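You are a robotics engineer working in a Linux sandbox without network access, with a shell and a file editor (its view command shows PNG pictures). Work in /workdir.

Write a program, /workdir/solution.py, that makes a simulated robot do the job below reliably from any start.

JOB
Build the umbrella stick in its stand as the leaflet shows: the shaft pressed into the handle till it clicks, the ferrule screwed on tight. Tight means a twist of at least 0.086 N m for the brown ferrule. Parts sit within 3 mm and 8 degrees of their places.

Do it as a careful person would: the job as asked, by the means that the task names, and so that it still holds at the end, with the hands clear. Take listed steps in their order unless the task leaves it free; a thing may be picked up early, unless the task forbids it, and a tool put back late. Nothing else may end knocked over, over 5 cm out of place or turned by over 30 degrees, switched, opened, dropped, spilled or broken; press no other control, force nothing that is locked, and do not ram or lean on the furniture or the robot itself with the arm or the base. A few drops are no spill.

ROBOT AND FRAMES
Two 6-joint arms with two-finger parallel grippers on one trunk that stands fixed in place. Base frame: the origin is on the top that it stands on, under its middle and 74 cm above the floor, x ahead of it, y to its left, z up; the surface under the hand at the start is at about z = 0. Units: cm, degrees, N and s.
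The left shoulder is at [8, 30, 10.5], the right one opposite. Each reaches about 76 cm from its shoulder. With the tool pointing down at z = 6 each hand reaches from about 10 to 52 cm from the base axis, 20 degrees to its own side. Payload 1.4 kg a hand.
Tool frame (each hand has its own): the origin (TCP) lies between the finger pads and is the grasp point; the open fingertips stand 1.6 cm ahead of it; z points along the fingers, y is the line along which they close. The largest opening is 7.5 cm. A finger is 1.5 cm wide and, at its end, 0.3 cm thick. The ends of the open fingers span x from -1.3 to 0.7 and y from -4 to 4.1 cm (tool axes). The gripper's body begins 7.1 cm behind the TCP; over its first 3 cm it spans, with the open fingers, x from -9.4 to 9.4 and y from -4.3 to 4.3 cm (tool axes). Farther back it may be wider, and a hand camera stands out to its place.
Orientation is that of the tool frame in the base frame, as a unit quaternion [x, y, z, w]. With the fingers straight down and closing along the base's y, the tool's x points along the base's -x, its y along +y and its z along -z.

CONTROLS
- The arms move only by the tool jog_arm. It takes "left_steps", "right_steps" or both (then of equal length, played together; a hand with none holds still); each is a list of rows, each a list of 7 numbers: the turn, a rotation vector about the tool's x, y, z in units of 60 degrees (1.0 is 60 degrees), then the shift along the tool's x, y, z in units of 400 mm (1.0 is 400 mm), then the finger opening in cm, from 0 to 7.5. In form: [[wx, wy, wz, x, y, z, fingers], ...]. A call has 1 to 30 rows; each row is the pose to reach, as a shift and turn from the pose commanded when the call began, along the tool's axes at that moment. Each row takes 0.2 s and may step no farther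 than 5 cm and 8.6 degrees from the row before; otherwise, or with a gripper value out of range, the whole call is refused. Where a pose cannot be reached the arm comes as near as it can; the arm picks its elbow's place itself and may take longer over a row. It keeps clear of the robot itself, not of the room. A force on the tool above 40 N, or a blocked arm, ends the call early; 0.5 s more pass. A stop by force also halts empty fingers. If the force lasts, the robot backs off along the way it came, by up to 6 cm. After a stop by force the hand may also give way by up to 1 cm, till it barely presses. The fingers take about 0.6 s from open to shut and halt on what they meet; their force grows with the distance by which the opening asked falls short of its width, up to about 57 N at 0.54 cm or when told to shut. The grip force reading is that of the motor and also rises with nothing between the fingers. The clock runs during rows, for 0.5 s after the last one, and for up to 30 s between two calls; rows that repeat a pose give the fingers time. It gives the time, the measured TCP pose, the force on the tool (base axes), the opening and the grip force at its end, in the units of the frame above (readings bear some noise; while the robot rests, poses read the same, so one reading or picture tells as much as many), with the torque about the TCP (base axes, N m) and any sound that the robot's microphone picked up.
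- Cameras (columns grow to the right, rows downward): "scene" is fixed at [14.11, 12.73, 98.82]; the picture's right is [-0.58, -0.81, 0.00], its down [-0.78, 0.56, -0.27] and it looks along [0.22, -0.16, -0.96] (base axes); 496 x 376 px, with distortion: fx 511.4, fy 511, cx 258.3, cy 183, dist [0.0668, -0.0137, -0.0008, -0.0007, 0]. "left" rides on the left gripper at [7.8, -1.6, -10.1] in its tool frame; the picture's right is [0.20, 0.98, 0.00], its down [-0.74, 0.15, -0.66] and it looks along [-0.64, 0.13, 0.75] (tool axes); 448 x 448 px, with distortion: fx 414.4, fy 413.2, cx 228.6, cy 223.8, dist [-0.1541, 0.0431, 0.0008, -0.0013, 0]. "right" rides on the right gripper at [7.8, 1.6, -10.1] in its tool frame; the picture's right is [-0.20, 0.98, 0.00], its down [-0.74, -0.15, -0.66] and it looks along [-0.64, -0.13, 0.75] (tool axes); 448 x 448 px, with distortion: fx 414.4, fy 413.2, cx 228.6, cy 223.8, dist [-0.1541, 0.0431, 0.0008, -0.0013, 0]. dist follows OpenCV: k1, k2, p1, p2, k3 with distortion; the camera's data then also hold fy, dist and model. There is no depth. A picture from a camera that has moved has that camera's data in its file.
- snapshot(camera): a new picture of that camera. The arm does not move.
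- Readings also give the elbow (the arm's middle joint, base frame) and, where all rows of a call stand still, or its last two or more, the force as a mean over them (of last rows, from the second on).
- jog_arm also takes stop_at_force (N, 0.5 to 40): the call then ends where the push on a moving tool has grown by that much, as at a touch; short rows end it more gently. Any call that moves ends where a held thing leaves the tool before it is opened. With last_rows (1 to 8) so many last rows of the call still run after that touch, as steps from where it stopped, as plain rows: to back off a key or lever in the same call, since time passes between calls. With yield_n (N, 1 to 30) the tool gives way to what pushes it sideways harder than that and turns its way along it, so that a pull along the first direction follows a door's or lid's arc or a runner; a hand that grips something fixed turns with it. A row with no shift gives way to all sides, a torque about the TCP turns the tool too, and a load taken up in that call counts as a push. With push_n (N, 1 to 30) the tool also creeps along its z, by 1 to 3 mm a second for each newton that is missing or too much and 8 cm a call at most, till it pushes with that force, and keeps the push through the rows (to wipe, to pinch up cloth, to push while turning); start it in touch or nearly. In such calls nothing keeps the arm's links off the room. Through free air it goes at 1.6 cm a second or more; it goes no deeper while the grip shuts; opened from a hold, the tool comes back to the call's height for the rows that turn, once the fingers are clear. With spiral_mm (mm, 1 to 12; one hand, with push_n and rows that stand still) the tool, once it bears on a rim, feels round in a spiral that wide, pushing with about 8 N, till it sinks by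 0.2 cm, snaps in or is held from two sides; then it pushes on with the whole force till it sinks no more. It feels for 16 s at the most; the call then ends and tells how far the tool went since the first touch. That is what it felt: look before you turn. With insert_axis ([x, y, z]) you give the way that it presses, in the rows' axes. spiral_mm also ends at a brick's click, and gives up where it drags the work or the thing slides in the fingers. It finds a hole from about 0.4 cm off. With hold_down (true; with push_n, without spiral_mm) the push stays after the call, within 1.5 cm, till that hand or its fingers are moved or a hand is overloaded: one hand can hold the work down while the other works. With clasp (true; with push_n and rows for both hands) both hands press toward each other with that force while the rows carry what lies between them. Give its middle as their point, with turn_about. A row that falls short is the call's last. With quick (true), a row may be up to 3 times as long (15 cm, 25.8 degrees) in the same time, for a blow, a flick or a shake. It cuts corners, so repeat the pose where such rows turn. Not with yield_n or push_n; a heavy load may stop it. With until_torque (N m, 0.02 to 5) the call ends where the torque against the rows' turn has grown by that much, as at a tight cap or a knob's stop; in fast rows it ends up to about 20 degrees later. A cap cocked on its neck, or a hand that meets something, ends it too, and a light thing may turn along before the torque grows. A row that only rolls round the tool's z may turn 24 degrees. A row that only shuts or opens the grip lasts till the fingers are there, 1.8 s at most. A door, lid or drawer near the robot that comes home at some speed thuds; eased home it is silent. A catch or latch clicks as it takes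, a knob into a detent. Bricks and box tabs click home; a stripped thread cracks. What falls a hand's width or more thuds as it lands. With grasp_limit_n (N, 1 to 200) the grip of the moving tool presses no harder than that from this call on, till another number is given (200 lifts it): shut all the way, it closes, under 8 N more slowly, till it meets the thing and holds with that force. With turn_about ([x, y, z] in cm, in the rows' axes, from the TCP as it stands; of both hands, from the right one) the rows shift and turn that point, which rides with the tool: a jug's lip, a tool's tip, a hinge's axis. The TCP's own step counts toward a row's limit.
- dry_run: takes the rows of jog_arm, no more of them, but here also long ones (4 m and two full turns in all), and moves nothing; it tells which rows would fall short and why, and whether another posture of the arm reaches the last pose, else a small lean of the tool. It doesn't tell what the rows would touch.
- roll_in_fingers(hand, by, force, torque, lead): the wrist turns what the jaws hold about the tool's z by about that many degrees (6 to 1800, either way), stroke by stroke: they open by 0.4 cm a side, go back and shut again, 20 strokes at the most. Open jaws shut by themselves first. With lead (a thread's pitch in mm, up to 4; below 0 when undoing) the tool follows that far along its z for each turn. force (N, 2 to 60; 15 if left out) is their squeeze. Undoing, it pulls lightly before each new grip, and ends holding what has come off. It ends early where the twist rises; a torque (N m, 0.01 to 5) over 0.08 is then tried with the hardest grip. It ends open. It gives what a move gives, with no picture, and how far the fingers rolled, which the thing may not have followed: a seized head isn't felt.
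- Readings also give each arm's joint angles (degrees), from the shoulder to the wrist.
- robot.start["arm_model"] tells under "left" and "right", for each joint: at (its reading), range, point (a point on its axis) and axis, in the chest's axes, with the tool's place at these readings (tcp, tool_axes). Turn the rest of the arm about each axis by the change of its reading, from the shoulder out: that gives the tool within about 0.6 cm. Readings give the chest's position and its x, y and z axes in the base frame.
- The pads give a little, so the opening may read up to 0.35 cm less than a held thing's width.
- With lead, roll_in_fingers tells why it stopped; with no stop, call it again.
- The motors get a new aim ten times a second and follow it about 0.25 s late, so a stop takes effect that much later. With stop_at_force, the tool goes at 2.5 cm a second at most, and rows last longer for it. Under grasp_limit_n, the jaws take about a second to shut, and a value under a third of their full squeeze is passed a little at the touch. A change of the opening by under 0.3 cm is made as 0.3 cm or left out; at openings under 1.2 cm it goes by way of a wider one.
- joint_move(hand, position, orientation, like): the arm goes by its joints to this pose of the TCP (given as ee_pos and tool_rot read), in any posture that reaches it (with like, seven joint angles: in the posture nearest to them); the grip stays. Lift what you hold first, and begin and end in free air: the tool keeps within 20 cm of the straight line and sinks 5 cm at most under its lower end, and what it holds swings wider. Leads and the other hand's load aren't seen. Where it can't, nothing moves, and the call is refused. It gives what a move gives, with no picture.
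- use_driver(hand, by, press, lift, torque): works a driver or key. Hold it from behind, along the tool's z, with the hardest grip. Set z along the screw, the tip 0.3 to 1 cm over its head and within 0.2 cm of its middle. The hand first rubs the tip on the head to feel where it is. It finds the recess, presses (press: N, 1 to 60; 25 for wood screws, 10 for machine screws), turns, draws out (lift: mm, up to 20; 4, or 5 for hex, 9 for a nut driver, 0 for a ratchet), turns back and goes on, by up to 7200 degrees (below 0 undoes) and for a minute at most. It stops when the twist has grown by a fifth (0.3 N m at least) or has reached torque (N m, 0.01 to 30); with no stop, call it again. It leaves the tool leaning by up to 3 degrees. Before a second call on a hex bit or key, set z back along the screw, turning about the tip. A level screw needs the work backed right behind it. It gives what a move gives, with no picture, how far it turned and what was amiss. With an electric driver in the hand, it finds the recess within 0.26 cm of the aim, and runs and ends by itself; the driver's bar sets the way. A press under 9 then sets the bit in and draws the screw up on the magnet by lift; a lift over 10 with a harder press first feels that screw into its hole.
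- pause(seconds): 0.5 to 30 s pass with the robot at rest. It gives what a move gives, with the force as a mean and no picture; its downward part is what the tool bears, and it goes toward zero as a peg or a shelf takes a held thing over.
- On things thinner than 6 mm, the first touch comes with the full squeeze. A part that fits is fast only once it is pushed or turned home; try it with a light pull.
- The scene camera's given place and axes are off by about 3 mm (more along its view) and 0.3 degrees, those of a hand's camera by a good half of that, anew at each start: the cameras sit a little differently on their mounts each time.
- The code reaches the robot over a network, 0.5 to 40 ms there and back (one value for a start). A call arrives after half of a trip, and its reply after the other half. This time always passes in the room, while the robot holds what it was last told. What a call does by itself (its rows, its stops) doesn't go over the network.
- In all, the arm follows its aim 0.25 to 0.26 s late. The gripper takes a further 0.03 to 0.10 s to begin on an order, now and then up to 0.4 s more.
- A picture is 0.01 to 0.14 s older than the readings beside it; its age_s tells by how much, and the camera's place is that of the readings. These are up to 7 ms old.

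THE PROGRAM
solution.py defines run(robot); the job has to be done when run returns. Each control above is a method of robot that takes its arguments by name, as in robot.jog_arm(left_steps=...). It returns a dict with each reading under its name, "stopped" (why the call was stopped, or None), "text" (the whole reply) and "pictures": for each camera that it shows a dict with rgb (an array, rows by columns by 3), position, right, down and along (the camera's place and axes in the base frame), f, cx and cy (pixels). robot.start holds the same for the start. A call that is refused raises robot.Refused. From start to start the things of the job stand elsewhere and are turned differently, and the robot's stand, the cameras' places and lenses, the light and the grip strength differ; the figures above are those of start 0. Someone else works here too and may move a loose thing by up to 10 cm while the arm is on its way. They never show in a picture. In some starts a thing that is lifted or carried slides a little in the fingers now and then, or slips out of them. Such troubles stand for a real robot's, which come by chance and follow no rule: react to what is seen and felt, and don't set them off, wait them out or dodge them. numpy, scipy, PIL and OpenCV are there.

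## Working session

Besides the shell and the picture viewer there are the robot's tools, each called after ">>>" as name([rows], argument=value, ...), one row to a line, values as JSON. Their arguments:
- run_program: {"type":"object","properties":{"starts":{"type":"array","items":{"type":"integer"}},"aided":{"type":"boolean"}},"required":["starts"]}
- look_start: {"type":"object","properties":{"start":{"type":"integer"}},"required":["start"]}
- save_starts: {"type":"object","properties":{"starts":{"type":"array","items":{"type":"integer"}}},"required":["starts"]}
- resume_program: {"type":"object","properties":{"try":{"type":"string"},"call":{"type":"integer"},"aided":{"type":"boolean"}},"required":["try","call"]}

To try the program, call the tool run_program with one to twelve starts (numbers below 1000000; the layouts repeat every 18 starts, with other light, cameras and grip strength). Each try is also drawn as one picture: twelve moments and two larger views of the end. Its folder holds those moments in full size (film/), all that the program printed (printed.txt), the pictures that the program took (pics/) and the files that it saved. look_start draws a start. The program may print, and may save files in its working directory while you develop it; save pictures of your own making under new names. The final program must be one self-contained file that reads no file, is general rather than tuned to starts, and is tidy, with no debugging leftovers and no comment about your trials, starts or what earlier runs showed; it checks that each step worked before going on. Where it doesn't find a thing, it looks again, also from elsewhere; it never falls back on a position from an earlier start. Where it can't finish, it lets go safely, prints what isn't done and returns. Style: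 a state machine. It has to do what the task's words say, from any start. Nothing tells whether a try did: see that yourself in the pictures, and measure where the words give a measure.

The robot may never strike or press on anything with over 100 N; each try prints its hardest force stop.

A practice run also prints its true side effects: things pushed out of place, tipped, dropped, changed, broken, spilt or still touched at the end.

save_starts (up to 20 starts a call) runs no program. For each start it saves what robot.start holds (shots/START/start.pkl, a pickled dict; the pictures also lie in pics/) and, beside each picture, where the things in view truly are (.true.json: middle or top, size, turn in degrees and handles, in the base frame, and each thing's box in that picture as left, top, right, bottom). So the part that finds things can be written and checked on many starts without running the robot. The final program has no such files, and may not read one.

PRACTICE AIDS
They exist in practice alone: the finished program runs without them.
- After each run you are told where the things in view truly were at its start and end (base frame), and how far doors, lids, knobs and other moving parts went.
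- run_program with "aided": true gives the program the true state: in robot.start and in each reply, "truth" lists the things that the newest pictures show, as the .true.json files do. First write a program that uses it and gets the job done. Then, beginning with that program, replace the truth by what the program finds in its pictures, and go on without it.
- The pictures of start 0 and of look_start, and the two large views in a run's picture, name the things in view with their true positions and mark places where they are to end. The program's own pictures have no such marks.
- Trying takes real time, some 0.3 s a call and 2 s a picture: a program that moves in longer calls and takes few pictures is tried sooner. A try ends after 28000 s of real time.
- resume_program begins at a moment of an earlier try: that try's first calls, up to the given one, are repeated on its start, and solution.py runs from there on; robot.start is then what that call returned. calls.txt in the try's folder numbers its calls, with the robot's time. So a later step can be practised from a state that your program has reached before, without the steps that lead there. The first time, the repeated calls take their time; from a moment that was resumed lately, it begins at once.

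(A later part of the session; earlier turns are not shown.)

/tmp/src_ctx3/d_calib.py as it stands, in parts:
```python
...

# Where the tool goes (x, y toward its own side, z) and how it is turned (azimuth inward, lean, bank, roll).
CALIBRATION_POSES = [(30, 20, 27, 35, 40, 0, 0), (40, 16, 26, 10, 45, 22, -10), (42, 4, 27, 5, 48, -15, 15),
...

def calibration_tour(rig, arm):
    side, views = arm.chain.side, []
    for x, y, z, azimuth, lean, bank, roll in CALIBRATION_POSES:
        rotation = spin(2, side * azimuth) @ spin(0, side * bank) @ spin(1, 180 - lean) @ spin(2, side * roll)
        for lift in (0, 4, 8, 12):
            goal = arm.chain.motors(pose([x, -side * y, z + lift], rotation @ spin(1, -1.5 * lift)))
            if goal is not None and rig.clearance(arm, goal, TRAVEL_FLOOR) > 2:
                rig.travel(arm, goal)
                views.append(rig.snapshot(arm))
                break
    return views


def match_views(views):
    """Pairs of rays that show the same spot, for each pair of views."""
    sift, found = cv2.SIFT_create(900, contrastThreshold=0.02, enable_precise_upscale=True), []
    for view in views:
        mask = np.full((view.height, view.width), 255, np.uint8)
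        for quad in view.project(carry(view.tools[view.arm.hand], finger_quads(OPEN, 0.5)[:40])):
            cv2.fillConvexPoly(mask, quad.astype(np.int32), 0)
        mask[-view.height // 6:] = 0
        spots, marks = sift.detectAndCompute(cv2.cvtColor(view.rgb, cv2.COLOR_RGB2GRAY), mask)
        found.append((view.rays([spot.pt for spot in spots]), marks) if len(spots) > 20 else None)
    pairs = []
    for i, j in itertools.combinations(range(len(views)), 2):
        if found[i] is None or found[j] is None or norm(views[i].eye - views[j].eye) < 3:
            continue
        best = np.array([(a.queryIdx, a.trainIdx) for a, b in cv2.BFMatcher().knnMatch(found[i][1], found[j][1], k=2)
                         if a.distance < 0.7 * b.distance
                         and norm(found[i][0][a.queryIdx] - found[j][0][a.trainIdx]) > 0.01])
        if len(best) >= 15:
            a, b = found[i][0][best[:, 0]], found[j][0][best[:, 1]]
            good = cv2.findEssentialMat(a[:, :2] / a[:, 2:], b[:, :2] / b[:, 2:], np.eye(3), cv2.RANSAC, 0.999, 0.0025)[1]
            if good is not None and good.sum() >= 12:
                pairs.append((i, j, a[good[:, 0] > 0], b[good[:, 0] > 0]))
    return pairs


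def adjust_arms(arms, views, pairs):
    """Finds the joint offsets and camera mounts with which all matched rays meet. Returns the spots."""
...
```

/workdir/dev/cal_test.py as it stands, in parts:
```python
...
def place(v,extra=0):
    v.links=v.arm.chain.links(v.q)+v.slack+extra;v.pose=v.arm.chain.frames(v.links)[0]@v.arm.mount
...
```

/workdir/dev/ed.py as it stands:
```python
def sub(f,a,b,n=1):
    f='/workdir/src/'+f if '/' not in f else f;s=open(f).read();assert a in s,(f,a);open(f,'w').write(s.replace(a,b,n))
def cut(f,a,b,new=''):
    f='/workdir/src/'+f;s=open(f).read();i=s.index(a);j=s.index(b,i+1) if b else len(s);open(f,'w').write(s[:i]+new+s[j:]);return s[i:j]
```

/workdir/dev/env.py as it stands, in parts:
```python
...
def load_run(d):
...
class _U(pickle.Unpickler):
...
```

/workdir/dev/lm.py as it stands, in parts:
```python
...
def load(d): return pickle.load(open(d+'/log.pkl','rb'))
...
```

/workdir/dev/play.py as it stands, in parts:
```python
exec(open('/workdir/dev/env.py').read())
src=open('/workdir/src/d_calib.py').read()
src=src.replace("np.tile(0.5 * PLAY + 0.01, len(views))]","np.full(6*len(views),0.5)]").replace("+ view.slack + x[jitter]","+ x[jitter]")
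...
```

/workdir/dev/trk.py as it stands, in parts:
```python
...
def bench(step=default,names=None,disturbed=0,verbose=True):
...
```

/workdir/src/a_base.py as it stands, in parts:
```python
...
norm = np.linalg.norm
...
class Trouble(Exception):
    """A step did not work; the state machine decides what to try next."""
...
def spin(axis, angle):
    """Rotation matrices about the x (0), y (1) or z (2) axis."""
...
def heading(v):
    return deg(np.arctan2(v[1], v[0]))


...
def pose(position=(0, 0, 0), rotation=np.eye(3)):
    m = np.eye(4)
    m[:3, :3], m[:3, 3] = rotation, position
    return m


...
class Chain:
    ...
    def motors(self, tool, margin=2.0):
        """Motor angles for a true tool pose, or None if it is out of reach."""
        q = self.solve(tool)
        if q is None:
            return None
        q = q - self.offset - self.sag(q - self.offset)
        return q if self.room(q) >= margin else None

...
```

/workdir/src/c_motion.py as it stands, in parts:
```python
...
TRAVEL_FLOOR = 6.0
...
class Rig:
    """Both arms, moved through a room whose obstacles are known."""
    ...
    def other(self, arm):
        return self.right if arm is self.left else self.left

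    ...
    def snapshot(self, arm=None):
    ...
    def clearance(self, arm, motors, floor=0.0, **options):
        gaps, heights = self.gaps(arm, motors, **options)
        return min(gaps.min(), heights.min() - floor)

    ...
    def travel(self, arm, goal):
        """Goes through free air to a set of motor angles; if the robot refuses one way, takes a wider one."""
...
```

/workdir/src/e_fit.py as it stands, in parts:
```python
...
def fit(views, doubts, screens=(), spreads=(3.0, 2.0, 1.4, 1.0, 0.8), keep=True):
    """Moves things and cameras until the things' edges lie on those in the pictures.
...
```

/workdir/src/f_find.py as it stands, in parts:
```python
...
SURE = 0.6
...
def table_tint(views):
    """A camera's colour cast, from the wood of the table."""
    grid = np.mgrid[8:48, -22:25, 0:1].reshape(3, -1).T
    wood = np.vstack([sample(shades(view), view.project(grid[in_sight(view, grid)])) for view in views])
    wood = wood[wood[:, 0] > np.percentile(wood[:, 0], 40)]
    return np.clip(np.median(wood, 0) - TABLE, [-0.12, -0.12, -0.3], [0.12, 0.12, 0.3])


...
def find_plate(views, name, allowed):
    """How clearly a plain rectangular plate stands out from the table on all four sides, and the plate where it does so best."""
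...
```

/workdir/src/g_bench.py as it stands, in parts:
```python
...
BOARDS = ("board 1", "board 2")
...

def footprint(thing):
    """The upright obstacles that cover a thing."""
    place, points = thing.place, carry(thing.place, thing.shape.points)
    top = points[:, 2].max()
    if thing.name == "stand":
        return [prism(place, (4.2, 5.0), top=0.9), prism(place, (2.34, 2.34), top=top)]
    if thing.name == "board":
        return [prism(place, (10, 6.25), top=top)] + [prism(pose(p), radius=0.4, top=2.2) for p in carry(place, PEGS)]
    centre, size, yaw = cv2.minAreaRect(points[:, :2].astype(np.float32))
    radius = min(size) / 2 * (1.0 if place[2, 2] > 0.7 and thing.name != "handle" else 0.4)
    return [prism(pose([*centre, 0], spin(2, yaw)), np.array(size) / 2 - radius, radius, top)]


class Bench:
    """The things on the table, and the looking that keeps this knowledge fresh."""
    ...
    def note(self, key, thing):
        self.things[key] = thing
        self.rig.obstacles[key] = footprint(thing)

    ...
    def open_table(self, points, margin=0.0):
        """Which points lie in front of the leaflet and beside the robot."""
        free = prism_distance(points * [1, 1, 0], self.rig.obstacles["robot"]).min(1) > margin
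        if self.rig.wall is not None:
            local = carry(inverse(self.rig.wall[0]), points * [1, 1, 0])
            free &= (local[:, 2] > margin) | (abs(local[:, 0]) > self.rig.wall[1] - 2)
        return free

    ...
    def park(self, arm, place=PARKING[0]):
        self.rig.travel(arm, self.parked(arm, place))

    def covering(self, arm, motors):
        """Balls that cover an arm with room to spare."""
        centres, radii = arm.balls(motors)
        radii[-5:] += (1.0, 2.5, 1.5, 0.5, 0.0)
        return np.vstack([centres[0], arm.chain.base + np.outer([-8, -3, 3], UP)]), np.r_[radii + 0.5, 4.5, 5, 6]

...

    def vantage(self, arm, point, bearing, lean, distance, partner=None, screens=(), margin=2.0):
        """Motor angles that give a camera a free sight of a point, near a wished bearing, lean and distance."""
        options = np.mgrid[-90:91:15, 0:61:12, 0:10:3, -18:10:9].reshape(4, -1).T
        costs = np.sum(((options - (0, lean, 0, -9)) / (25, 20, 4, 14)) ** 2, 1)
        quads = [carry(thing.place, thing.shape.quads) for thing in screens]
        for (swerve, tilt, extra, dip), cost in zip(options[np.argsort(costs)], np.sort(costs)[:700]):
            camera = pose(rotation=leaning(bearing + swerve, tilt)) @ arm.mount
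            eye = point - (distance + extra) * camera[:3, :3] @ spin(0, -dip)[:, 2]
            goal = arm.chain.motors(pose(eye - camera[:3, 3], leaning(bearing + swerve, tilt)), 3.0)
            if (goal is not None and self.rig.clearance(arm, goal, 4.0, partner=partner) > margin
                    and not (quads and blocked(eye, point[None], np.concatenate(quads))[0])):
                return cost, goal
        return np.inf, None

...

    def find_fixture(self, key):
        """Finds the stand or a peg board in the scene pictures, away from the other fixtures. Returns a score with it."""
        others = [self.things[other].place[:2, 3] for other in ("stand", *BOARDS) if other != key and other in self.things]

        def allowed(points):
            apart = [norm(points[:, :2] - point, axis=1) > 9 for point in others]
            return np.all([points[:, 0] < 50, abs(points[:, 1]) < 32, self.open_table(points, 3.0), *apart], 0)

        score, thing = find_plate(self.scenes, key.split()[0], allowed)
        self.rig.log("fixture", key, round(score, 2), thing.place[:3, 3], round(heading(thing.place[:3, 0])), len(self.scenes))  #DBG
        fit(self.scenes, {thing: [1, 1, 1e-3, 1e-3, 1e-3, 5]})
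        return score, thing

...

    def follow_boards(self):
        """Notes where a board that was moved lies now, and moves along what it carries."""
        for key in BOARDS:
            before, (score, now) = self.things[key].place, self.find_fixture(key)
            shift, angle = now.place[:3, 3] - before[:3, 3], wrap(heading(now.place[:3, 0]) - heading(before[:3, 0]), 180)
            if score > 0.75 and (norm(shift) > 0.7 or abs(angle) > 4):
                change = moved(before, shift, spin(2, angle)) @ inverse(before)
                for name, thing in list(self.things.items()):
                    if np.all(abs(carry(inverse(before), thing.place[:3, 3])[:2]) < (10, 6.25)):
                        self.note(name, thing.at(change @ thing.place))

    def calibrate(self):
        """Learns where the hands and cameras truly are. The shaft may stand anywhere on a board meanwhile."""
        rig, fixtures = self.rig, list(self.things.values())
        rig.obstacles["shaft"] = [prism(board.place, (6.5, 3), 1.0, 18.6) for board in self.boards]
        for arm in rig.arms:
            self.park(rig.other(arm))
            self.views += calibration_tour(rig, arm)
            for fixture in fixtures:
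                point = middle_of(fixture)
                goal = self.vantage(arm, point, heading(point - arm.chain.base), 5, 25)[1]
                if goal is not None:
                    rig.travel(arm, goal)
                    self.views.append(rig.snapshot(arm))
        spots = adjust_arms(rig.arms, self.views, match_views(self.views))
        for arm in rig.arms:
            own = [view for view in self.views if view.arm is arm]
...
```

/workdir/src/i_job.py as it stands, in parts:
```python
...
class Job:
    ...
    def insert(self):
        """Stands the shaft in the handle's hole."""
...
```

```bash
cd /workdir && cat src/y_debug.py dev/build.py dev/env.py dev/ed.py dev/lg.sh dev/fix_test.py dev/fits.py dev/trk.py
```

```text
# DBG-BEGIN
np.set_printoptions(precision=2, suppress=True, linewidth=170)
LOG = open("log.txt", "w")
VIEWS, NUDGES, FITS, STATES, AIMS = [], [], [], [], {}
STD = ("t:", "left_", "right_", "chest", "left joints", "right joints")
def _log(self, *a):
    print(f"[{getattr(self, 'calls', 0)} {getattr(self, 'clock', 0):.0f}s]", *a, file=LOG, flush=True)
def _note(self, reply):
    self.calls = getattr(self, "calls", 0) + 1
    self.clock = reply.get("t", 0)
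    self.truth = reply.get("truth", getattr(self, "truth", None))
    STATES.append((self.calls, {a.hand: (a.q.copy(), np.array(reply[a.hand + "_force"]), np.array(reply[a.hand + "_torque"]), a.opening, reply[a.hand + "_grip_force"]) for a in self.arms}))
    extra = [l for l in reply["text"].splitlines() if not l.startswith(STD)]
    if extra and extra != ["taken"] or reply["stopped"]:
        self.log("REPLY", reply["stopped"], extra)
def _keep(self, view, picture):
    self.calls = getattr(self, "calls", 0) + 1
    view.index = len(VIEWS)
    VIEWS.append(dict(pic={k: v for k, v in picture.items() if k != "rgb"}, jpg=_spool(view.rgb), tint=view.tint, truth=getattr(self, "truth", None), hand=view.arm.hand if view.arm else None,
        pose=view.pose.copy(), tag=getattr(self, "tag", ""), call=self.calls,
        arms={a.hand: dict(q=a.q.copy(), slack=a.slack.copy(), opening=a.opening, offset=a.chain.offset.copy(), mount=a.mount, tool=a.tool,
                           load=a.load.name if a.load else None, in_hand=a.load.place.copy() if a.load else None) for a in self.arms}))
SPOOL = open("spool.bin", "w+b")
def _spool(rgb):
    data = cv2.imencode(".png", rgb)[1].tobytes(); SPOOL.write(data); return len(data)
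def _dump(robot, extra=None):
    SPOOL.seek(0)
    for v in VIEWS: v["jpg"] = np.frombuffer(SPOOL.read(v["jpg"]), np.uint8)
    SPOOL.truncate(0)
    pickle.dump((robot.start, VIEWS, dict(extra or {}, nudges=NUDGES, fits=FITS, states=STATES, aims=AIMS)), open("views.pkl", "wb"))
def _record(label, views, things):
    FITS.append((label, [(v.index, v.pose.copy(), {h: t.copy() for h, t in v.tools.items()}) for v in views],
                 [(t.name, t.place.copy(), t.holder.hand if t.holder else None) for t in things], [None if t.shape is SHAPES[t.name] else t.shape.lofts for t in things]))
    return len(FITS) - 1
Rig.log, Rig.note, Rig.keep = _log, _note, _keep
import sys, types, base64, zlib
def _module():
    m = types.ModuleType(__name__); m.__dict__.update(globals()); sys.modules[__name__] = m
def _checkpoint(job, state):
    _module()
    rig, bench = job.rig, job.bench
    saved = rig.robot, bench.views, bench.scenes
    rig.robot, bench.views, bench.scenes = None, [], []
    Shape.__reduce__ = lambda s: (Shape, tuple(s.lofts))
    open(f"ck_{rig.calls:04d}_{state.name}_{job.name}.pkl", "wb").write(pickle.dumps((job, state.name)))
    rig.robot, bench.views, bench.scenes = saved
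def _resume(robot, blob):
    _module()
    job, state = pickle.loads(zlib.decompress(base64.b64decode(blob)))
    job.rig.robot = robot
    if AT:
        job.rig.calls = AT[0] - 1
        job.rig.take(robot.start if "left_ee_pos" in robot.start else robot.pause(seconds=0.5))
        for a in job.rig.arms: a.aim = np.array(AT[1].get(a.hand, a.aim))
        for n, p, h in AT[2]:
            if h: job.arm.load.place = np.array(p)
            else: job.target = job.built().at(np.array(p))
    return job, State[state]
def _truth(rig, name):
    full = dict(handle='square blue handle',cup='yellow tip cup',spring='buffer spring',runner='slim runner',sleeve='white stop sleeve',notch='top notch',washer='green felt washer',rosette='red rosette',cap='silver top cap',shaft='short shaft',ferrule='brown ferrule').get(name)
    return "".join("<%.1f %.1f %.1f t%d y%d>" % (*t["centre"], t["tilt"], t["yaw"]) for t in getattr(rig, "truth", None) or [] if t["name"] == full)
RESUME = AT = None
STOP_AFTER = None
# DBG-END
"""build.py [final] [resume RUN PATTERN] [stop STATE NAME] [extra FILE]"""
import sys,glob,re,base64,zlib
a=sys.argv[1:];fs=sorted(glob.glob('/workdir/src/[a-x]_*.py'));s=''.join(open(f).read() for f in fs)
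if 'final' in a:
    s=re.sub(r'[ ]*# DBG-BEGIN.*?# DBG-END\n','',s,flags=re.S);s=''.join(l for l in s.splitlines(True) if '#DBG' not in l)
else:
    s+=open('/workdir/src/y_debug.py').read()
    if 'resume' in a:
        i=a.index('resume');d=glob.glob(f'/workdir/runs/{a[i+1]}*')[0];f=sorted(glob.glob(f'{d}/ck_*{a[i+2]}*.pkl'))[0]
        s+='RESUME = %r\n'%base64.b64encode(zlib.compress(open(f,'rb').read())).decode();print(d.split('/')[-1],f.split('/')[-1])
    if 'at' in a:
        import pickle;call=int(a[a.index('at')+1]);X=pickle.load(open(d+'/views.pkl','rb'))[2];A={}
        for k in sorted(X['aims']):
            if k<=call: A[X['aims'][k][0]]=X['aims'][k][1].tolist()
        F=[f for f in X['fits'] if pickle.load(open(d+'/views.pkl','rb'))[1][f[1][-1][0]]['call']<=call][-1]
        s+='AT = %r\n'%((call,A,[(n,p.tolist(),h) for n,p,h in F[2]]),)
    if 'stop' in a: i=a.index('stop');s+='STOP_AFTER = (%r, %r)\n'%(a[i+1],a[i+2])
    if 'extra' in a: s+=open(a[a.index('extra')+1]).read()
compile(s,'solution.py','exec');open('/workdir/solution.py','w').write(s)
import pickle,json,sys,os,glob,time
import numpy as np,cv2
sys.path.insert(0,'/workdir/dev')
from lm import mont
def source(names=None):
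    fs=sorted(glob.glob('/workdir/src/*.py'))
    return [f for f in fs if 'y_debug' not in f and 'z_' not in f]
G=globals()
for f in source(): exec(compile(open(f).read(),f,'exec'),G)
Rig.log=lambda self,*a:print(*a)
Rig.note=lambda *a:None
Rig.keep=lambda *a:None
np.set_printoptions(precision=2,suppress=True,linewidth=170)
class FakeArm:
    def __init__(s,h): s.hand=h
ARMS={h:FakeArm(h) for h in('left','right')}
NAMES=dict(handle='square blue handle',cup='yellow tip cup',spring='buffer spring',runner='slim runner',sleeve='white stop sleeve',notch='top notch',washer='green felt washer',rosette='red rosette',cap='silver top cap',shaft='short shaft',ferrule='brown ferrule')
def true_thing(T,n):
    t=T[NAMES[n]];return Thing(n,pose([*t['centre'][:2],t['foot_top_z'][0]],spin(2,t['yaw'])))
def overlay(v,things,size=420,centre=None,half=None,screens=(),gam=.7,dots=True):
    C=[contour(v,t,[o for o in (*things,*screens) if o is not t],3.5) for t in things]
    px=v.project(carry(things[0].seen_at(v),things[0].shape.points))
    c=(px.min(0)+px.max(0))/2 if centre is None else v.project(centre);h=half or max(np.ptp(px,axis=0).max()*.62,14);k=size/(2*h)*(-1 if v.hand else 1)
    M=np.array([[k,0,size/2-k*c[0]],[0,k,size/2-k*c[1]]]);im=cv2.warpAffine(np.ascontiguousarray(v.rgb[...,::-1]),M,(size,size),flags=cv2.INTER_CUBIC);im=(255*(im/255.)**gam).astype(np.uint8)
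    if dots:
      for P,p,n,rim in C:
        for a,r in zip(p*k+M[:,2],rim): cv2.circle(im,tuple((a*16).astype(int)),16,(0,255,0) if r else (255,0,255),-1,cv2.LINE_AA,4)
    return im
def load_run(d):
    d=glob.glob(f'/workdir/runs/{d}*')[0] if not d.startswith('/') else d
    start,V,extra=pickle.load(open(d+'/views.pkl','rb'));out=[]
    for i,r in enumerate(V):
        v=View(dict(r['pic'],rgb=cv2.imdecode(r['jpg'],1)));v.given=v.pose.copy();v.pose=r['pose'].copy();v.tag=r['tag'];v.hand=r['hand'];v.arms=r['arms'];v.index=i;v.call=r['call'];v.rec=r
        v.tools={h:a['tool'].copy() for h,a in r['arms'].items()};v.openings={h:a['opening'] for h,a in r['arms'].items()};v.arm=ARMS.get(v.hand)
        if v.hand: v.opening=r['arms'][v.hand]['opening'];v.motors=r['arms'][v.hand]['q'];v.slack=r['arms'][v.hand]['slack']
        out.append(v)
    return start,out,extra
def show(v): return np.ascontiguousarray(v.rgb[::-1,::-1,::-1] if v.hand else v.rgb[...,::-1])
def section(v,c,half=2.2,z0=-.5,z1=6,ppc=70,grid=True):
    """picture resampled on the vertical plane through c facing the camera"""
    c=np.array(c,float);d=unit(np.r_[(c-v.eye)[:2],0]);r=np.cross(d,UP)
    U,Z=np.meshgrid(np.arange(-half,half,1/ppc),np.arange(z1,z0,-1/ppc))
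    P=np.r_[c[:2],0]+U[...,None]*r+Z[...,None]*UP;px=v.project(P).astype(np.float32)
    im=cv2.remap(v.rgb[...,::-1].copy(),px[...,0],px[...,1],cv2.INTER_LANCZOS4)
    im=(255*(im/255.)**.65).astype(np.uint8)
    if grid:
        for z in np.arange(np.ceil(z0*2)/2,z1,.5):
            y=int((z1-z)*ppc)
            for u in np.arange(np.ceil(-half*2)/2,half,.5): cv2.circle(im,(int((u+half)*ppc),y),1,(255,255,0),-1)
            if z%1==0: cv2.putText(im,'%d'%z,(0,y+4),0,.4,(255,255,0),1)
    return im
def recal(start,V,**kw):
    arms=[Arm(h,start) for h in('left','right')];A={a.hand:a for a in arms};C=[v for v in V if v.tag=='cal']
    for v in V:
        if v.hand:
            v.arm=A[v.hand]
            if v.arm.mount is None: v.arm.mount=v.arms[v.hand]['mount']
    return arms,C
def repose(arms,V):
    for v in V:
        v.tools={a.hand:a.chain.frames(a.chain.links(v.arms[a.hand]['q'])+v.arms[a.hand]['slack'])[0] for a in arms}
        if v.hand: v.pose=v.tools[v.hand]@v.arm.mount
def procr(A,B):
    a,b=A.mean(0),B.mean(0);R=Rotation.align_vectors(B-b,A-a)[0].as_matrix();return pose(b-R@a,R)
def load_shot(n):
    s=pickle.load(open(f'/workdir/shots/{n}/start.pkl','rb'));T={t['name']:t for t in json.load(open(f'/workdir/shots/{n}/pics/000_scene.true.json'))['things']}
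    v=View(s['pictures']['scene']);v.hand=None;arms=[Arm(h,s) for h in('left','right')];v.tools={a.hand:a.tool for a in arms};v.openings={a.hand:7.5 for a in arms}
    return s,v,T
SHOTS=sorted(int(d) for d in os.listdir('/workdir/shots'))
def prepared(d):
    s,V,T=load_run(d);T=T.get('T',T);arms,C=recal(s,V);fn=f'/tmp/{d}.pairs'
    if not os.path.exists(fn): pickle.dump(match_views(C),open(fn,'wb'))
    spots=adjust_arms(arms,C,pickle.load(open(fn,'rb')))
    for h in (None,'left','right'):
        t=table_tint([v for v in V if v.hand==h][:9])
        for v in V:
            if v.hand==h: v.tint=t*[1,1,h is None]
    ok=lambda p:(p[:,0]<50)&(abs(p[:,1])<32)
    fx=[hunt(V[0],'stand',ok,True,0,3)[0][1]]+[t for _,t in hunt(V[0],'board',ok,True,0,3)[:2]]
    for t in fx: fit(V[:1],{t:[1,1,1e-3,1e-3,1e-3,5]})
    ch=level_arms(arms,C,fx);repose(arms,V)
    return s,V,T,arms,fx,ch,carry(ch,spots)
def trued(d):
    """run with views aligned to truth by the parts"""
    s,V,T=load_run(d);T=T.get('T',T);arms,C=recal(s,V);fn=f'/tmp/{d}.pairs'
    if not os.path.exists(fn): pickle.dump(match_views(C),open(fn,'wb'))
    adjust_arms(arms,C,pickle.load(open(fn,'rb')));repose(arms,V)
    for h in (None,'left','right'):
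        t=table_tint([v for v in V if v.hand==h][:9])
        for v in V:
            if v.hand==h: v.tint=t*[1,1,h is None]
    P=[];Q=[]
    for n in('handle','cup','washer','rosette','cap','sleeve','ferrule'):
        t=true_thing(T,n);p0=t.place[:3,3].copy();U=[v for v in V if v.hand and norm(v.eye-p0)<38]
        sc,U=locate(U,t,(1.3,1.3,1.3))
        if len(U)>2 and sc>.4: fit(U,{t:[1,1,1,.01,.01,5]});P.append(t.place[:3,3]);Q.append(p0)
    M=procr(np.array(P),np.array(Q))
    for a in arms: a.chain.base,a.chain.footing=carry(M,a.chain.base),M[:3,:3]
    repose(arms,V);return s,V,T,arms,M
def top(v,c,z,half,ppc,yaw=0,stepg=1):
    X,Y=np.meshgrid(np.arange(half,-half,-1/ppc),np.arange(half,-half,-1/ppc),indexing='ij');P=np.stack([X,Y,0*X+z],-1)@spin(2,yaw).T+[c[0],c[1],0];px=v.project(P).astype(np.float32)
    im=cv2.remap(v.rgb[...,::-1].copy(),px[...,0],px[...,1],cv2.INTER_CUBIC)
    for x in np.arange(-int(half),half,stepg):
        for y in np.arange(-int(half),half,stepg): cv2.circle(im,(int((half-y)*ppc),int((half-x)*ppc)),2 if x==y==0 else 1,(0,0,255),-1)
    return im
def load_survey(d):
    s,V,X=load_run(d)
    for i,(p,t,tint) in X.get('poses',{}).items(): V[i].pose,V[i].tools,V[i].tint=p,t,tint
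    class R: start=s
    rig=Rig(R);b=Bench(rig);rig.wall=X.get('wall')
    for k,(n,p) in X.get('things',{}).items(): b.note(k,Thing(n,p))
    b.views=[v for v in V if v.hand];b.scenes=[v for v in V if not v.hand]
    for v in b.scenes:
        for a in rig.arms: a.q=v.arms[a.hand]['q']
        v.balls=[b.covering(a) for a in rig.arms]
    return b,V,X

def resurvey(d):
    """offline: calibration and finding on the stored pictures"""
    s,V,X=load_run(d)
    class R: start=s
    rig=Rig(R);b=Bench(rig);A={a.hand:a for a in rig.arms};b.scenes=[v for v in V if not v.hand and v.tag=='']
    for v in b.scenes:
        v.pose=v.given
        for a in rig.arms: a.q=v.arms[a.hand]['q']
        v.balls=[b.covering(a) for a in rig.arms]
    H=[v for v in V if v.hand and v.tag in('cal','look')]
    for v in H: v.arm=A[v.hand]
    b.find_fixtures();b.views=[v for v in H if v.tag=='cal'];b.park=lambda *a:None;b.vantage=lambda *a,**k:(0,None);b.look=lambda *a,**k:False
    G['calibration_tour']=lambda *a:[];b.calibrate();later=[v for v in H if v.tag!='cal'];repose(rig.arms,later)
    for v in later: v.tint=rig.tints[v.hand]
    b.views+=later;return b,V,X
def report(b,T):
    N=[n for n in NAMES if n in b.things and NAMES[n] in T];P=np.array([T[NAMES[n]]['centre'] for n in N]);Q=np.array([middle_of(b.things[n]) for n in N]);g=norm(P-Q,axis=1)<3.5
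    M=procr(Q[g],P[g]);print('RESULT frame',turn_of(M[:3,:3]),*['%s %s %d/%d'%(n[:4],(10*(carry(M,q)-p)).round().astype(int),angle_between(b.things[n].place[:3,2],UP),T[NAMES[n]]['tilt']) for n,p,q in zip(N,P,Q)],'MISSING',[n for n in NAMES if n not in b.things])
class _U(pickle.Unpickler):
    def find_class(s,m,n): return G[n] if n in G and m.split('.')[0] not in('numpy','collections','builtins','copyreg') else super().find_class(m,n)
def load_job(d,pat='PICK_handle'):
    """job at a checkpoint, with the survey's pictures posed as the run had them"""
    s,V,X=load_run(d);f=sorted(glob.glob(glob.glob(f'/workdir/runs/{d}*')[0]+f'/ck_*{pat}*'))[0];job=_U(open(f,'rb')).load()[0];rig,b=job.rig,job.bench;A={a.hand:a for a in rig.arms}
    W=[v for v in V if v.call<=rig.calls]
    for v in W:
        v.arm=A.get(v.hand);v.tint=rig.tints[v.hand or 'scene']
    repose(rig.arms,W);b.views=[v for v in W if v.hand];b.scenes=[v for v in W if not v.hand];q=[a.q for a in rig.arms]
    for v in b.scenes:
        v.pose=rig.scene_error@v.given
        for a in rig.arms: a.q=v.arms[a.hand]['q']
        v.balls=[b.covering(a) for a in rig.arms]
    for a,x in zip(rig.arms,q): a.q=x
    for t in b.things.values(): t.shape=SHAPES[t.name]
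    return job,s,V,X
def sub(f,a,b,n=1):
    f='/workdir/src/'+f if '/' not in f else f;s=open(f).read();assert a in s,(f,a);open(f,'w').write(s.replace(a,b,n))
def cut(f,a,b,new=''):
    f='/workdir/src/'+f;s=open(f).read();i=s.index(a);j=s.index(b,i+1) if b else len(s);open(f,'w').write(s[:i]+new+s[j:]);return s[i:j]
#!/bin/bash
# lg.sh RUN [from-pattern] [n] : compact log
d=$(ls -d /workdir/runs/$1* | head -1)
cut -c1-250 $d/log.txt | grep -v -e hints -e verify | sed -n "/${2:-WAKE}/,\$p" | head -${3:-80} | sed -e 's/  */ /g' -e 's/\[ /[/g' -e 's/ \]/]/g'
import sys;sys.path.insert(0,'/workdir/dev')
from env import *
from multiprocessing import Pool
def bench_of(n):
    if isinstance(n,int):
        s,v,T=load_shot(n);S=[v]
        class R: start=s
        rig=Rig(R);b=Bench(rig);v.balls=[b.covering(a) for a in rig.arms]
    else:
        s,V,X=load_run(n);S=[v for v in V if not v.hand and v.call<12];n=int(n.split('start')[1])
        class R: start=s
        rig=Rig(R);b=Bench(rig)
        for v in S:
            v.pose=v.given
            for a in rig.arms: a.q=v.arms[a.hand]['q']
            v.balls=[b.covering(a) for a in rig.arms]
    b.scenes=S;return n,b
def one(key):
    n,b=bench_of(key);out=[];known=[];t0=time.time()
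    for name in('stand','board','board','board','stand'):
        def allowed(p): return np.all([p[:,0]<50,abs(p[:,1])<32,b.open_table(p,3),*(norm(p[:,:2]-k,axis=1)>9 for k in known)],0)
        sc,t=find_plate(b.scenes,name,b.hidden,allowed);known.append(t.place[:2,3]);out.append((sc,t.place[:2,3],heading(t.place[:3,0])%180))
    out[1:3]=sorted(out[1:3],key=lambda o:o[1][1])
    return key,n,out,time.time()-t0
if __name__=='__main__':
    keys=SHOTS+[os.path.basename(d) for d in sorted(glob.glob('/workdir/runs/01[78]*'))]
    R=Pool(2).map(one,keys);print('time',R[0][3])
    good=[[],[],[]];false=[[],[]]
    for L in range(18):
        rs=[r for r in R if r[1]%18==L]
        med=[np.median([np.r_[r[2][k][1],r[2][k][2]] for r in rs],0) for k in range(3)]
        for r in rs:
            err=[norm(r[2][k][1]-med[k][:2]) for k in range(3)]
            if max(err)>1.2 or min(o[0] for o in r[2][:3])<.65: print(r[0],L,np.array(err).round(1),[round(float(o[0]),2) for o in r[2]])
            for k in range(3):
                if err[k]<1.2: good[k].append(r[2][k][0])
            false[0].append(r[2][3][0]);false[1].append(r[2][4][0])
    for g in good: print('good',np.percentile(g,[0,5,50]))
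    for g in false: print('false',np.percentile(g,[50,95,100]))
"""fits.py RUN i j k ... [-n] : overlays of recorded fits"""
exec(open('/workdir/dev/env.py').read())
def fit_views(V,X,i):
    label,vs,ts,*sh=X['fits'][i];out=[];sh=sh[0] if sh else [None]*9
    for k,p,tools in vs:
        v=V[k];v.pose=p.copy();v.tools={h:t.copy() for h,t in tools.items()};v.tint=v.rec['tint'];out.append(v)
    return label,out,[Thing(n,p.copy(),ARMS.get(h),l and Shape(*l)) for (n,p,h),l in zip(ts,sh)]
if __name__=='__main__':
    a=sys.argv[1:];dots='-n' not in a;full='-f' in a
    half=float(a[a.index('-h')+1]) if '-h' in a else None
    if half: i=a.index('-h');a=a[:i]+a[i+2:]
    a=[x for x in a if x[0]!='-'];s,V,X=load_run(a[0]);ims=[];L=[]
    for i in map(int,a[1:]):
        label,vs,ts=fit_views(V,X,i)
        for v in vs:
            c=v.eye+20*v.pose[:3,2] if full else (ts[0].seen_at(v)[:3,3] if half else None)
            ims.append(overlay(v,ts,420,c,224 if full else half,dots=dots));L.append(f'{i} {label} {v.hand} v{v.index}')
    mont(ims,4,labels=L)
"""replays the tracker on the measures before the first sink; errors against the truth"""
exec(open('/workdir/dev/episodes.py').read())
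import re
RUNS=[os.path.basename(d) for d in sorted(glob.glob('/workdir/runs/01[789]*')+glob.glob('/workdir/runs/02*'))]
CACHE='/tmp/trk_%s.pkl'
def episodes2(run):
    if os.path.exists(CACHE%run): return pickle.load(open(CACHE%run,'rb'))
    s,V,X=pickle.load(open(f'/workdir/runs/{run}/views.pkl','rb'));out=[];cur=None
    sunk=set();state=False
    for l in open(f'/workdir/runs/{run}/log.txt'):
        if '== ' in l: state=False
        if ' sank ' in l: state=True
        m=re.search(r'measure (\d+)',l)
        if m and state: sunk.add(int(m[1]))
    job=_U(open(glob.glob(f'/workdir/runs/{run}/ck_*NEXT_None*')[0],'rb')).load()[0];stand=job.bench.things['stand'].place
    ts=[t for v in V for t in v['truth'] or [] if t['name']==NAMES['handle'] and abs(t['centre'][2]-3.6)<.05 and t['tilt']==0]
    if not ts: return []
    axis=np.median([t['centre'] for t in ts],0)[:2]
    for i,f in enumerate(X['fits']):
        if f[0]=='lifted': cur=dict(run=run,name=f[2][0][0],prior=f[2][0][1].copy(),hand=f[2][0][2],stand=stand,axis=axis,meas=[]);out.append(cur)
        elif f[0]=='measure' and cur and f[2][0][0]==cur['name']:
            cur['lofts']=f[3][1];cur['meas'].append(dict(i=i,sunk=i in sunk,views=[V[k] for k,_,_ in f[1]]))
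    out=[e for e in out if e['meas']];pickle.dump(out,open(CACHE%run,'wb'));return out
def mkview(r):
    v=View(dict(r['pic'],rgb=cv2.imdecode(r['jpg'],1)));v.pose=r['pose'].copy();v.hand=r['hand'];v.arm=ARMS[v.hand];v.tint=r['tint'];v.rec=r
    v.tools={h:a['tool'].copy() for h,a in r['arms'].items()};v.openings={h:a['opening'] for h,a in r['arms'].items()};return v
def replay(e,step,upto=4,disturb=None,sunk=False):
    held=Thing(e['name'],e['prior'].copy(),ARMS[e['hand']]);target=Thing('stand',e['stand'].copy(),shape=Shape(*e['lofts']));res=[];state={}
    if disturb is not None: held.place=moved(held.place,disturb[:3],spin(1,disturb[3]),np.zeros(3));target.place=moved(target.place,disturb[4:7])
    for k,m in enumerate(e['meas'][:upto]):
        if m['sunk'] and not sunk: break
        vs=[mkview(r) for r in m['views']];target.shape.middle=UP*carry(inverse(target.place),held.seen_at(vs[0])[:3,3])[2]
        info=step(vs,held,target,(.8,.6,.3)[min(k,2)],state)
        T=[t for r in m['views'] for t in r['truth'] or [] if t['name']==NAMES[e['name']]]
        if not T: continue
        P=held.seen_at(vs[0]);rel=carry(inverse(target.place),carry(P,held.shape.middle*(e['name']!='shaft')))
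        est=target.place[:3,:3]@(rel*[1,1,0]);true=np.array(T[0]['centre']);err=est[:2]-(true[:2]-e['axis'])
        along=unit(np.cross(vs[0].tools[e['hand']][:3,1],UP))[:2]
        res.append(dict(i=m['i'],along=err@along,across=err@[-along[1],along[0]],z=rel[2]-true[2]+held.shape.middle[2]*(e['name']=='shaft'),tilt=angle_between(P[:3,2],UP)-T[0]['tilt'],vs=vs,things=[held.at(held.place),target.at(target.place)],info=info))
    return res
def default(vs,held,target,reach,state): return track(vs,held,target,reach,*([state] if track.__code__.co_argcount>4 else []))
def bench(step=default,names=None,disturbed=0,verbose=True):
    import multiprocessing as mp
    E=[e for r in RUNS for e in episodes2(r) if not names or e['name'] in names]
    global _work
    def _work(k):
        rng=np.random.default_rng(k);d=np.r_[rng.uniform(-.5,.5,3)*[1,0,1],rng.uniform(-8,8),rng.uniform(-.4,.4,3)*[1,1,.3]]*disturbed if disturbed else None
        return [{a:b for a,b in r.items() if a not in('vs','things','info')} for r in replay(E[k],step,4,d)]
    with mp.Pool(2) as p: R=p.map(_work,range(len(E)))
    for n in PARTS:
        rows=[(e,r) for e,r in zip(E,R) if e['name']==n and len(r)>1]
        if not rows: continue
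        A=np.array([[x['along'],x['across'],x['z'],x['tilt']] for e,r in rows for x in r[1:]])
        print(n.ljust(8),'mean',A.mean(0),'sd',A.std(0),'bad',[f"{e['run'][2:3]}/{e['run'][9:]}:{x['i']}({x['along']:.2f},{x['across']:.2f},{x['tilt']:.0f})" for e,r in rows for x in r[1:] if np.hypot(x['along'],x['across'])>(.35 if n=='shaft' else .19) or abs(x['tilt'])>3][:6] if verbose else '')
    return E,R
if __name__=='__main__' and sys.argv[0].endswith('trk.py'):
    t0=time.time();bench(names=[a for a in sys.argv[1:] if a in PARTS],disturbed='-d' in sys.argv);print(time.time()-t0)
```

```bash
cd /workdir && python - <<'EOF'
import sys;sys.path.insert(0,'dev')
from ed import sub,cut
sub('/workdir/dev/env.py',"v.balls=[b.covering(a) for a in rig.arms]","v.balls=[b.covering(a,a.q) for a in rig.arms]",9)
cut('g_bench.py','    def find_fixture(self, key):','    def follow_boards','''    def find_fixture(self, key, views):
        """Finds the stand or a peg board in some pictures, away from the other fixtures. Returns a score with it."""
        others = [self.things[other].place[:2, 3] for other in ("stand", *BOARDS) if other != key and other in self.things]

        def allowed(points):
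            apart = [norm(points[:, :2] - point, axis=1) > 9 for point in others]
            return np.all([points[:, 0] < 50, abs(points[:, 1]) < 32, self.open_table(points, 3.0), *apart], 0)

        score, thing = find_plate(views, key.split()[0], allowed)
        self.rig.log("fixture", key, round(score, 2), thing.place[:3, 3], round(heading(thing.place[:3, 0])), len(views))  #DBG
        fit(views, {thing: [1, 1, 1e-3, 1e-3, 1e-3, 5]})
        return score, thing

    def find_fixtures(self, thorough):
        """Finds the stand and the boards from above; where that leaves a doubt, the hands look from high up as well."""
        self.rig.tints["scene"], scouting = table_tint(self.scenes), []
        for view in self.scenes:
            view.tint = self.rig.tints["scene"]
        for key in ("stand", *BOARDS):
            options = [self.find_fixture(key, self.scenes)]
            if thorough or options[0][0] < SURE:
                scouting = scouting or [view for arm in self.rig.arms for view in self.tour(arm)]
                options += [self.find_fixture(key, [view]) for view in scouting]
            score, thing = max(options, key=lambda option: option[0])
            if score < 0.42:
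                raise Trouble(f"the {thing.name} is not to be seen")
            self.note(key, thing)

''')
sub('g_bench.py','self.things[key].place, self.find_fixture(key)','self.things[key].place, self.find_fixture(key, self.scenes)')
sub('g_bench.py','''            self.park(rig.other(arm))
            self.views += calibration_tour(rig, arm)
''','''            self.views += self.tour(arm)
''')
t=cut('d_calib.py','def calibration_tour','def match_views')
sub('g_bench.py','''    def vantage(self,''','''    def tour(self, arm):
        """Hand pictures of the table and the leaflet from many sides."""
        rig, side, views = self.rig, arm.chain.side, []
        self.park(rig.other(arm))
        for x, y, z, azimuth, lean, bank, roll in TOUR:
            rotation = spin(2, side * azimuth) @ spin(0, side * bank) @ spin(1, 180 - lean) @ spin(2, side * roll)
            for lift in (0, 4, 8, 12):
                goal = arm.chain.motors(pose([x, -side * y, z + lift], rotation @ spin(1, -1.5 * lift)))
                if goal is not None and rig.clearance(arm, goal, TRAVEL_FLOOR) > 2:
                    rig.travel(arm, goal)
                    views.append(rig.snapshot(arm))
                    break
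        return views

    def vantage(self,''')
t=cut('d_calib.py','# Where the tool goes','def match_views')
sub('g_bench.py','''

def footprint(thing):''','''# Where it goes for the pictures that calibrate it: x, y toward its own side, z, azimuth inward, lean, bank, roll.
TOUR = [(30, 20, 27, 35, 40, 0, 0), (40, 16, 26, 10, 45, 22, -10), (42, 4, 27, 5, 48, -15, 15),
        (33, -3, 26, 10, 38, 10, 0), (36, 7, 15, 20, 20, -18, -12), (40, 12, 13, 40, 35, 15, 12),
        (27, 3, 15, 5, 15, 0, 0), (26, 10, 22, 0, 30, -20, 0), (38, 0, 17, 35, 45, 0, -15)]


def footprint(thing):''')
EOF
cat > dev/scout_test.py <<'EOF'
import sys;sys.path.insert(0,'/workdir/dev')
from env import *
from multiprocessing import Pool
def one(run):
    s,V,X=load_run(run)
    class R: start=s
    rig=Rig(R);b=Bench(rig);rig.log=lambda *a:None;A={a.hand:a for a in rig.arms}
    H=[v for v in V if v.hand and v.tag.startswith('SURVEY')][:24]
    H=[v for h in('left','right') for v in [v for v in H if v.hand==h][:9]]
    for v in H:v.arm=A[v.hand]
    ck=glob.glob(f'/workdir/runs/{run}/ck_*NEXT_None*')
    job=_U(open(ck[0],'rb')).load()[0] if ck else None
    out=[run];t0=time.time()
    for key in('stand',*BOARDS):
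        o=[b.find_fixture(key,[v]) for v in H];o.sort(key=lambda x:-x[0]);b.note(key,o[0][1])
        T=[t.place[:2,3] for t in job.bench.things.values() if t.name==key.split()[0]] if job else [np.zeros(2)]
        out.append(key+' '+' '.join('%.2f/%.1f'%(s_,min(norm(t.place[:2,3]-p) for p in T)) for s_,t in o[:5]))
    return ' | '.join(out)+' %.0fs'%(time.time()-t0)
from env import _U
if __name__=='__main__':
    for r in Pool(2).imap(one,[os.path.basename(d) for d in sorted(glob.glob('/workdir/runs/018*'))]): print(r,flush=True)
EOF
OMP_NUM_THREADS=1 timeout 560 python dev/scout_test.py 2>&1 | tail -20
```

```text
018_start55 | stand 0.95/1.3 0.95/1.0 0.94/1.4 0.48/2.3 0.43/5.9 | board 1 0.54/0.6 0.47/1.6 0.46/5.0 0.44/2.4 0.41/17.4 | board 2 0.47/1.6 0.46/5.0 0.41/1.4 0.41/17.4 0.37/23.1 37s
018_start56 | stand 0.96/1.3 0.96/1.4 0.95/1.0 0.63/1.6 0.49/2.1 | board 1 0.62/1.6 0.61/1.3 0.52/1.9 0.48/1.2 0.45/6.6 | board 2 0.61/1.3 0.48/1.2 0.47/1.4 0.41/20.1 0.41/9.4 37s
018_start57 | stand 0.95/3.0 0.95/3.3 0.68/2.9 0.44/13.9 0.40/2.9 | board 1 0.56/4.2 0.56/2.6 0.53/5.9 0.47/3.7 0.38/21.6 | board 2 0.56/2.6 0.46/3.0 0.43/5.6 0.42/10.0 0.38/21.6 39s
018_start60 | stand 0.93/2.0 0.87/2.0 0.84/2.7 0.84/3.3 0.51/3.6 | board 1 0.85/2.1 0.49/3.7 0.48/4.7 0.47/2.3 0.45/4.6 | board 2 0.47/2.3 0.44/5.9 0.43/3.3 0.43/2.1 0.42/3.4 37s
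018_start61 | stand 0.91/3.7 0.91/3.0 0.90/4.1 0.48/4.5 0.45/2.7 | board 1 0.49/3.2 0.47/13.5 0.47/3.8 0.44/7.7 0.42/7.8 | board 2 0.47/13.5 0.47/3.8 0.44/8.6 0.42/7.8 0.39/12.6 32s
018_start63 | stand 0.96/1.0 0.95/1.0 0.94/2.4 0.93/2.3 0.57/3.1 | board 1 0.62/1.1 0.47/6.4 0.47/4.2 0.47/3.7 0.45/5.0 | board 2 0.47/6.4 0.47/3.7 0.47/4.0 0.45/5.0 0.42/2.5 33s
018_start64 | stand 0.96/1.5 0.95/0.9 0.95/1.8 0.59/2.5 0.51/0.7 | board 1 0.64/2.0 0.63/1.7 0.55/1.7 0.49/17.7 0.47/3.4 | board 2 0.55/1.7 0.49/17.7 0.47/6.7 0.47/8.7 0.47/2.2 32s
018_start66 | stand 0.94/34.5 0.94/35.0 0.55/34.1 0.46/39.7 0.42/49.1 | board 1 0.82/40.3 0.78/42.5 0.58/46.0 0.55/38.7 0.48/49.5 | board 2 0.58/46.0 0.48/49.5 0.43/45.2 0.43/45.6 0.42/48.7 31s
018_start69 | stand 0.95/1.0 0.95/1.5 0.68/1.3 0.67/1.8 0.44/24.5 | board 1 0.47/2.8 0.47/3.1 0.47/1.5 0.47/3.7 0.41/20.6 | board 2 0.47/3.7 0.47/1.6 0.44/15.9 0.43/6.2 0.41/20.6 32s
018_start70 | stand 0.96/1.0 0.92/1.2 0.63/2.0 0.36/23.9 0.34/42.9 | board 1 0.78/1.2 0.63/1.5 0.54/1.4 0.38/24.8 0.37/22.5 | board 2 0.63/1.5 0.48/1.1 0.45/3.4 0.38/24.8 0.37/22.5 33s
018_start71 | stand 0.95/2.0 0.95/1.1 0.68/1.8 0.41/17.0 0.39/19.2 | board 1 0.61/2.4 0.59/2.7 0.52/2.5 0.47/1.0 0.45/8.5 | board 2 0.49/10.9 0.47/1.0 0.45/8.5 0.44/1.4 0.44/14.0 29s
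```

```bash
cd /workdir && python - <<'EOF'
import sys;sys.path.insert(0,'dev')
from ed import sub,cut
sub('g_bench.py','''            if thorough or options[0][0] < SURE:
                scouting = scouting or [view for arm in self.rig.arms for view in self.tour(arm)]
                options += [self.find_fixture(key, [view]) for view in scouting]
''','''            if thorough or options[0][0] < SURE:
                if not scouting:
                    scouting = [view for arm in self.rig.arms for view in self.tour(arm)]
                    adjust_arms(self.rig.arms, scouting, match_views(scouting))
                options.append(self.find_fixture(key, scouting))
''')
sub('/workdir/dev/scout_test.py',"o=[b.find_fixture(key,[v]) for v in H]","o=[b.find_fixture(key,H)]")
sub('/workdir/dev/scout_test.py',"    ck=glob","    adjust_arms(rig.arms,H,match_views(H))\n    ck=glob")
sub('/workdir/dev/scout_test.py',"for key in('stand',*BOARDS):","for key in('stand',*BOARDS,'board 3'):\n        G['BOARDS']=('board 1','board 2')")
EOF
OMP_NUM_THREADS=1 timeout 560 python dev/scout_test.py 2>&1 | tail -20
```

```text
018_start55 | stand 0.94/0.5 | board 1 0.57/0.7 | board 2 0.47/1.1 | board 3 0.38/4.8 19s
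018_start56 | stand 0.96/0.3 | board 1 0.74/0.7 | board 2 0.62/0.3 | board 3 0.41/17.9 19s
018_start57 | stand 0.96/0.2 | board 1 0.59/0.5 | board 2 0.52/0.4 | board 3 0.37/12.0 18s
018_start60 | stand 0.89/0.4 | board 1 0.78/1.0 | board 2 0.49/0.5 | board 3 0.38/10.6 19s
018_start61 | stand 0.92/0.3 | board 1 0.59/0.5 | board 2 0.45/9.6 | board 3 0.43/4.9 19s
018_start63 | stand 0.94/0.5 | board 1 0.59/1.2 | board 2 0.50/1.0 | board 3 0.37/9.8 19s
018_start64 | stand 0.95/0.0 | board 1 0.65/0.3 | board 2 0.56/0.0 | board 3 0.35/12.8 19s
018_start66 | stand 0.94/34.8 | board 1 0.87/40.2 | board 2 0.66/43.9 | board 3 0.36/25.3 18s
018_start69 | stand 0.96/0.2 | board 1 0.45/0.5 | board 2 0.43/0.5 | board 3 0.43/12.3 20s
018_start70 | stand 0.93/0.2 | board 1 0.79/0.3 | board 2 0.63/0.3 | board 3 0.42/12.7 19s
018_start71 | stand 0.94/0.3 | board 1 0.72/0.7 | board 2 0.47/1.0 | board 3 0.40/11.5 15s
```

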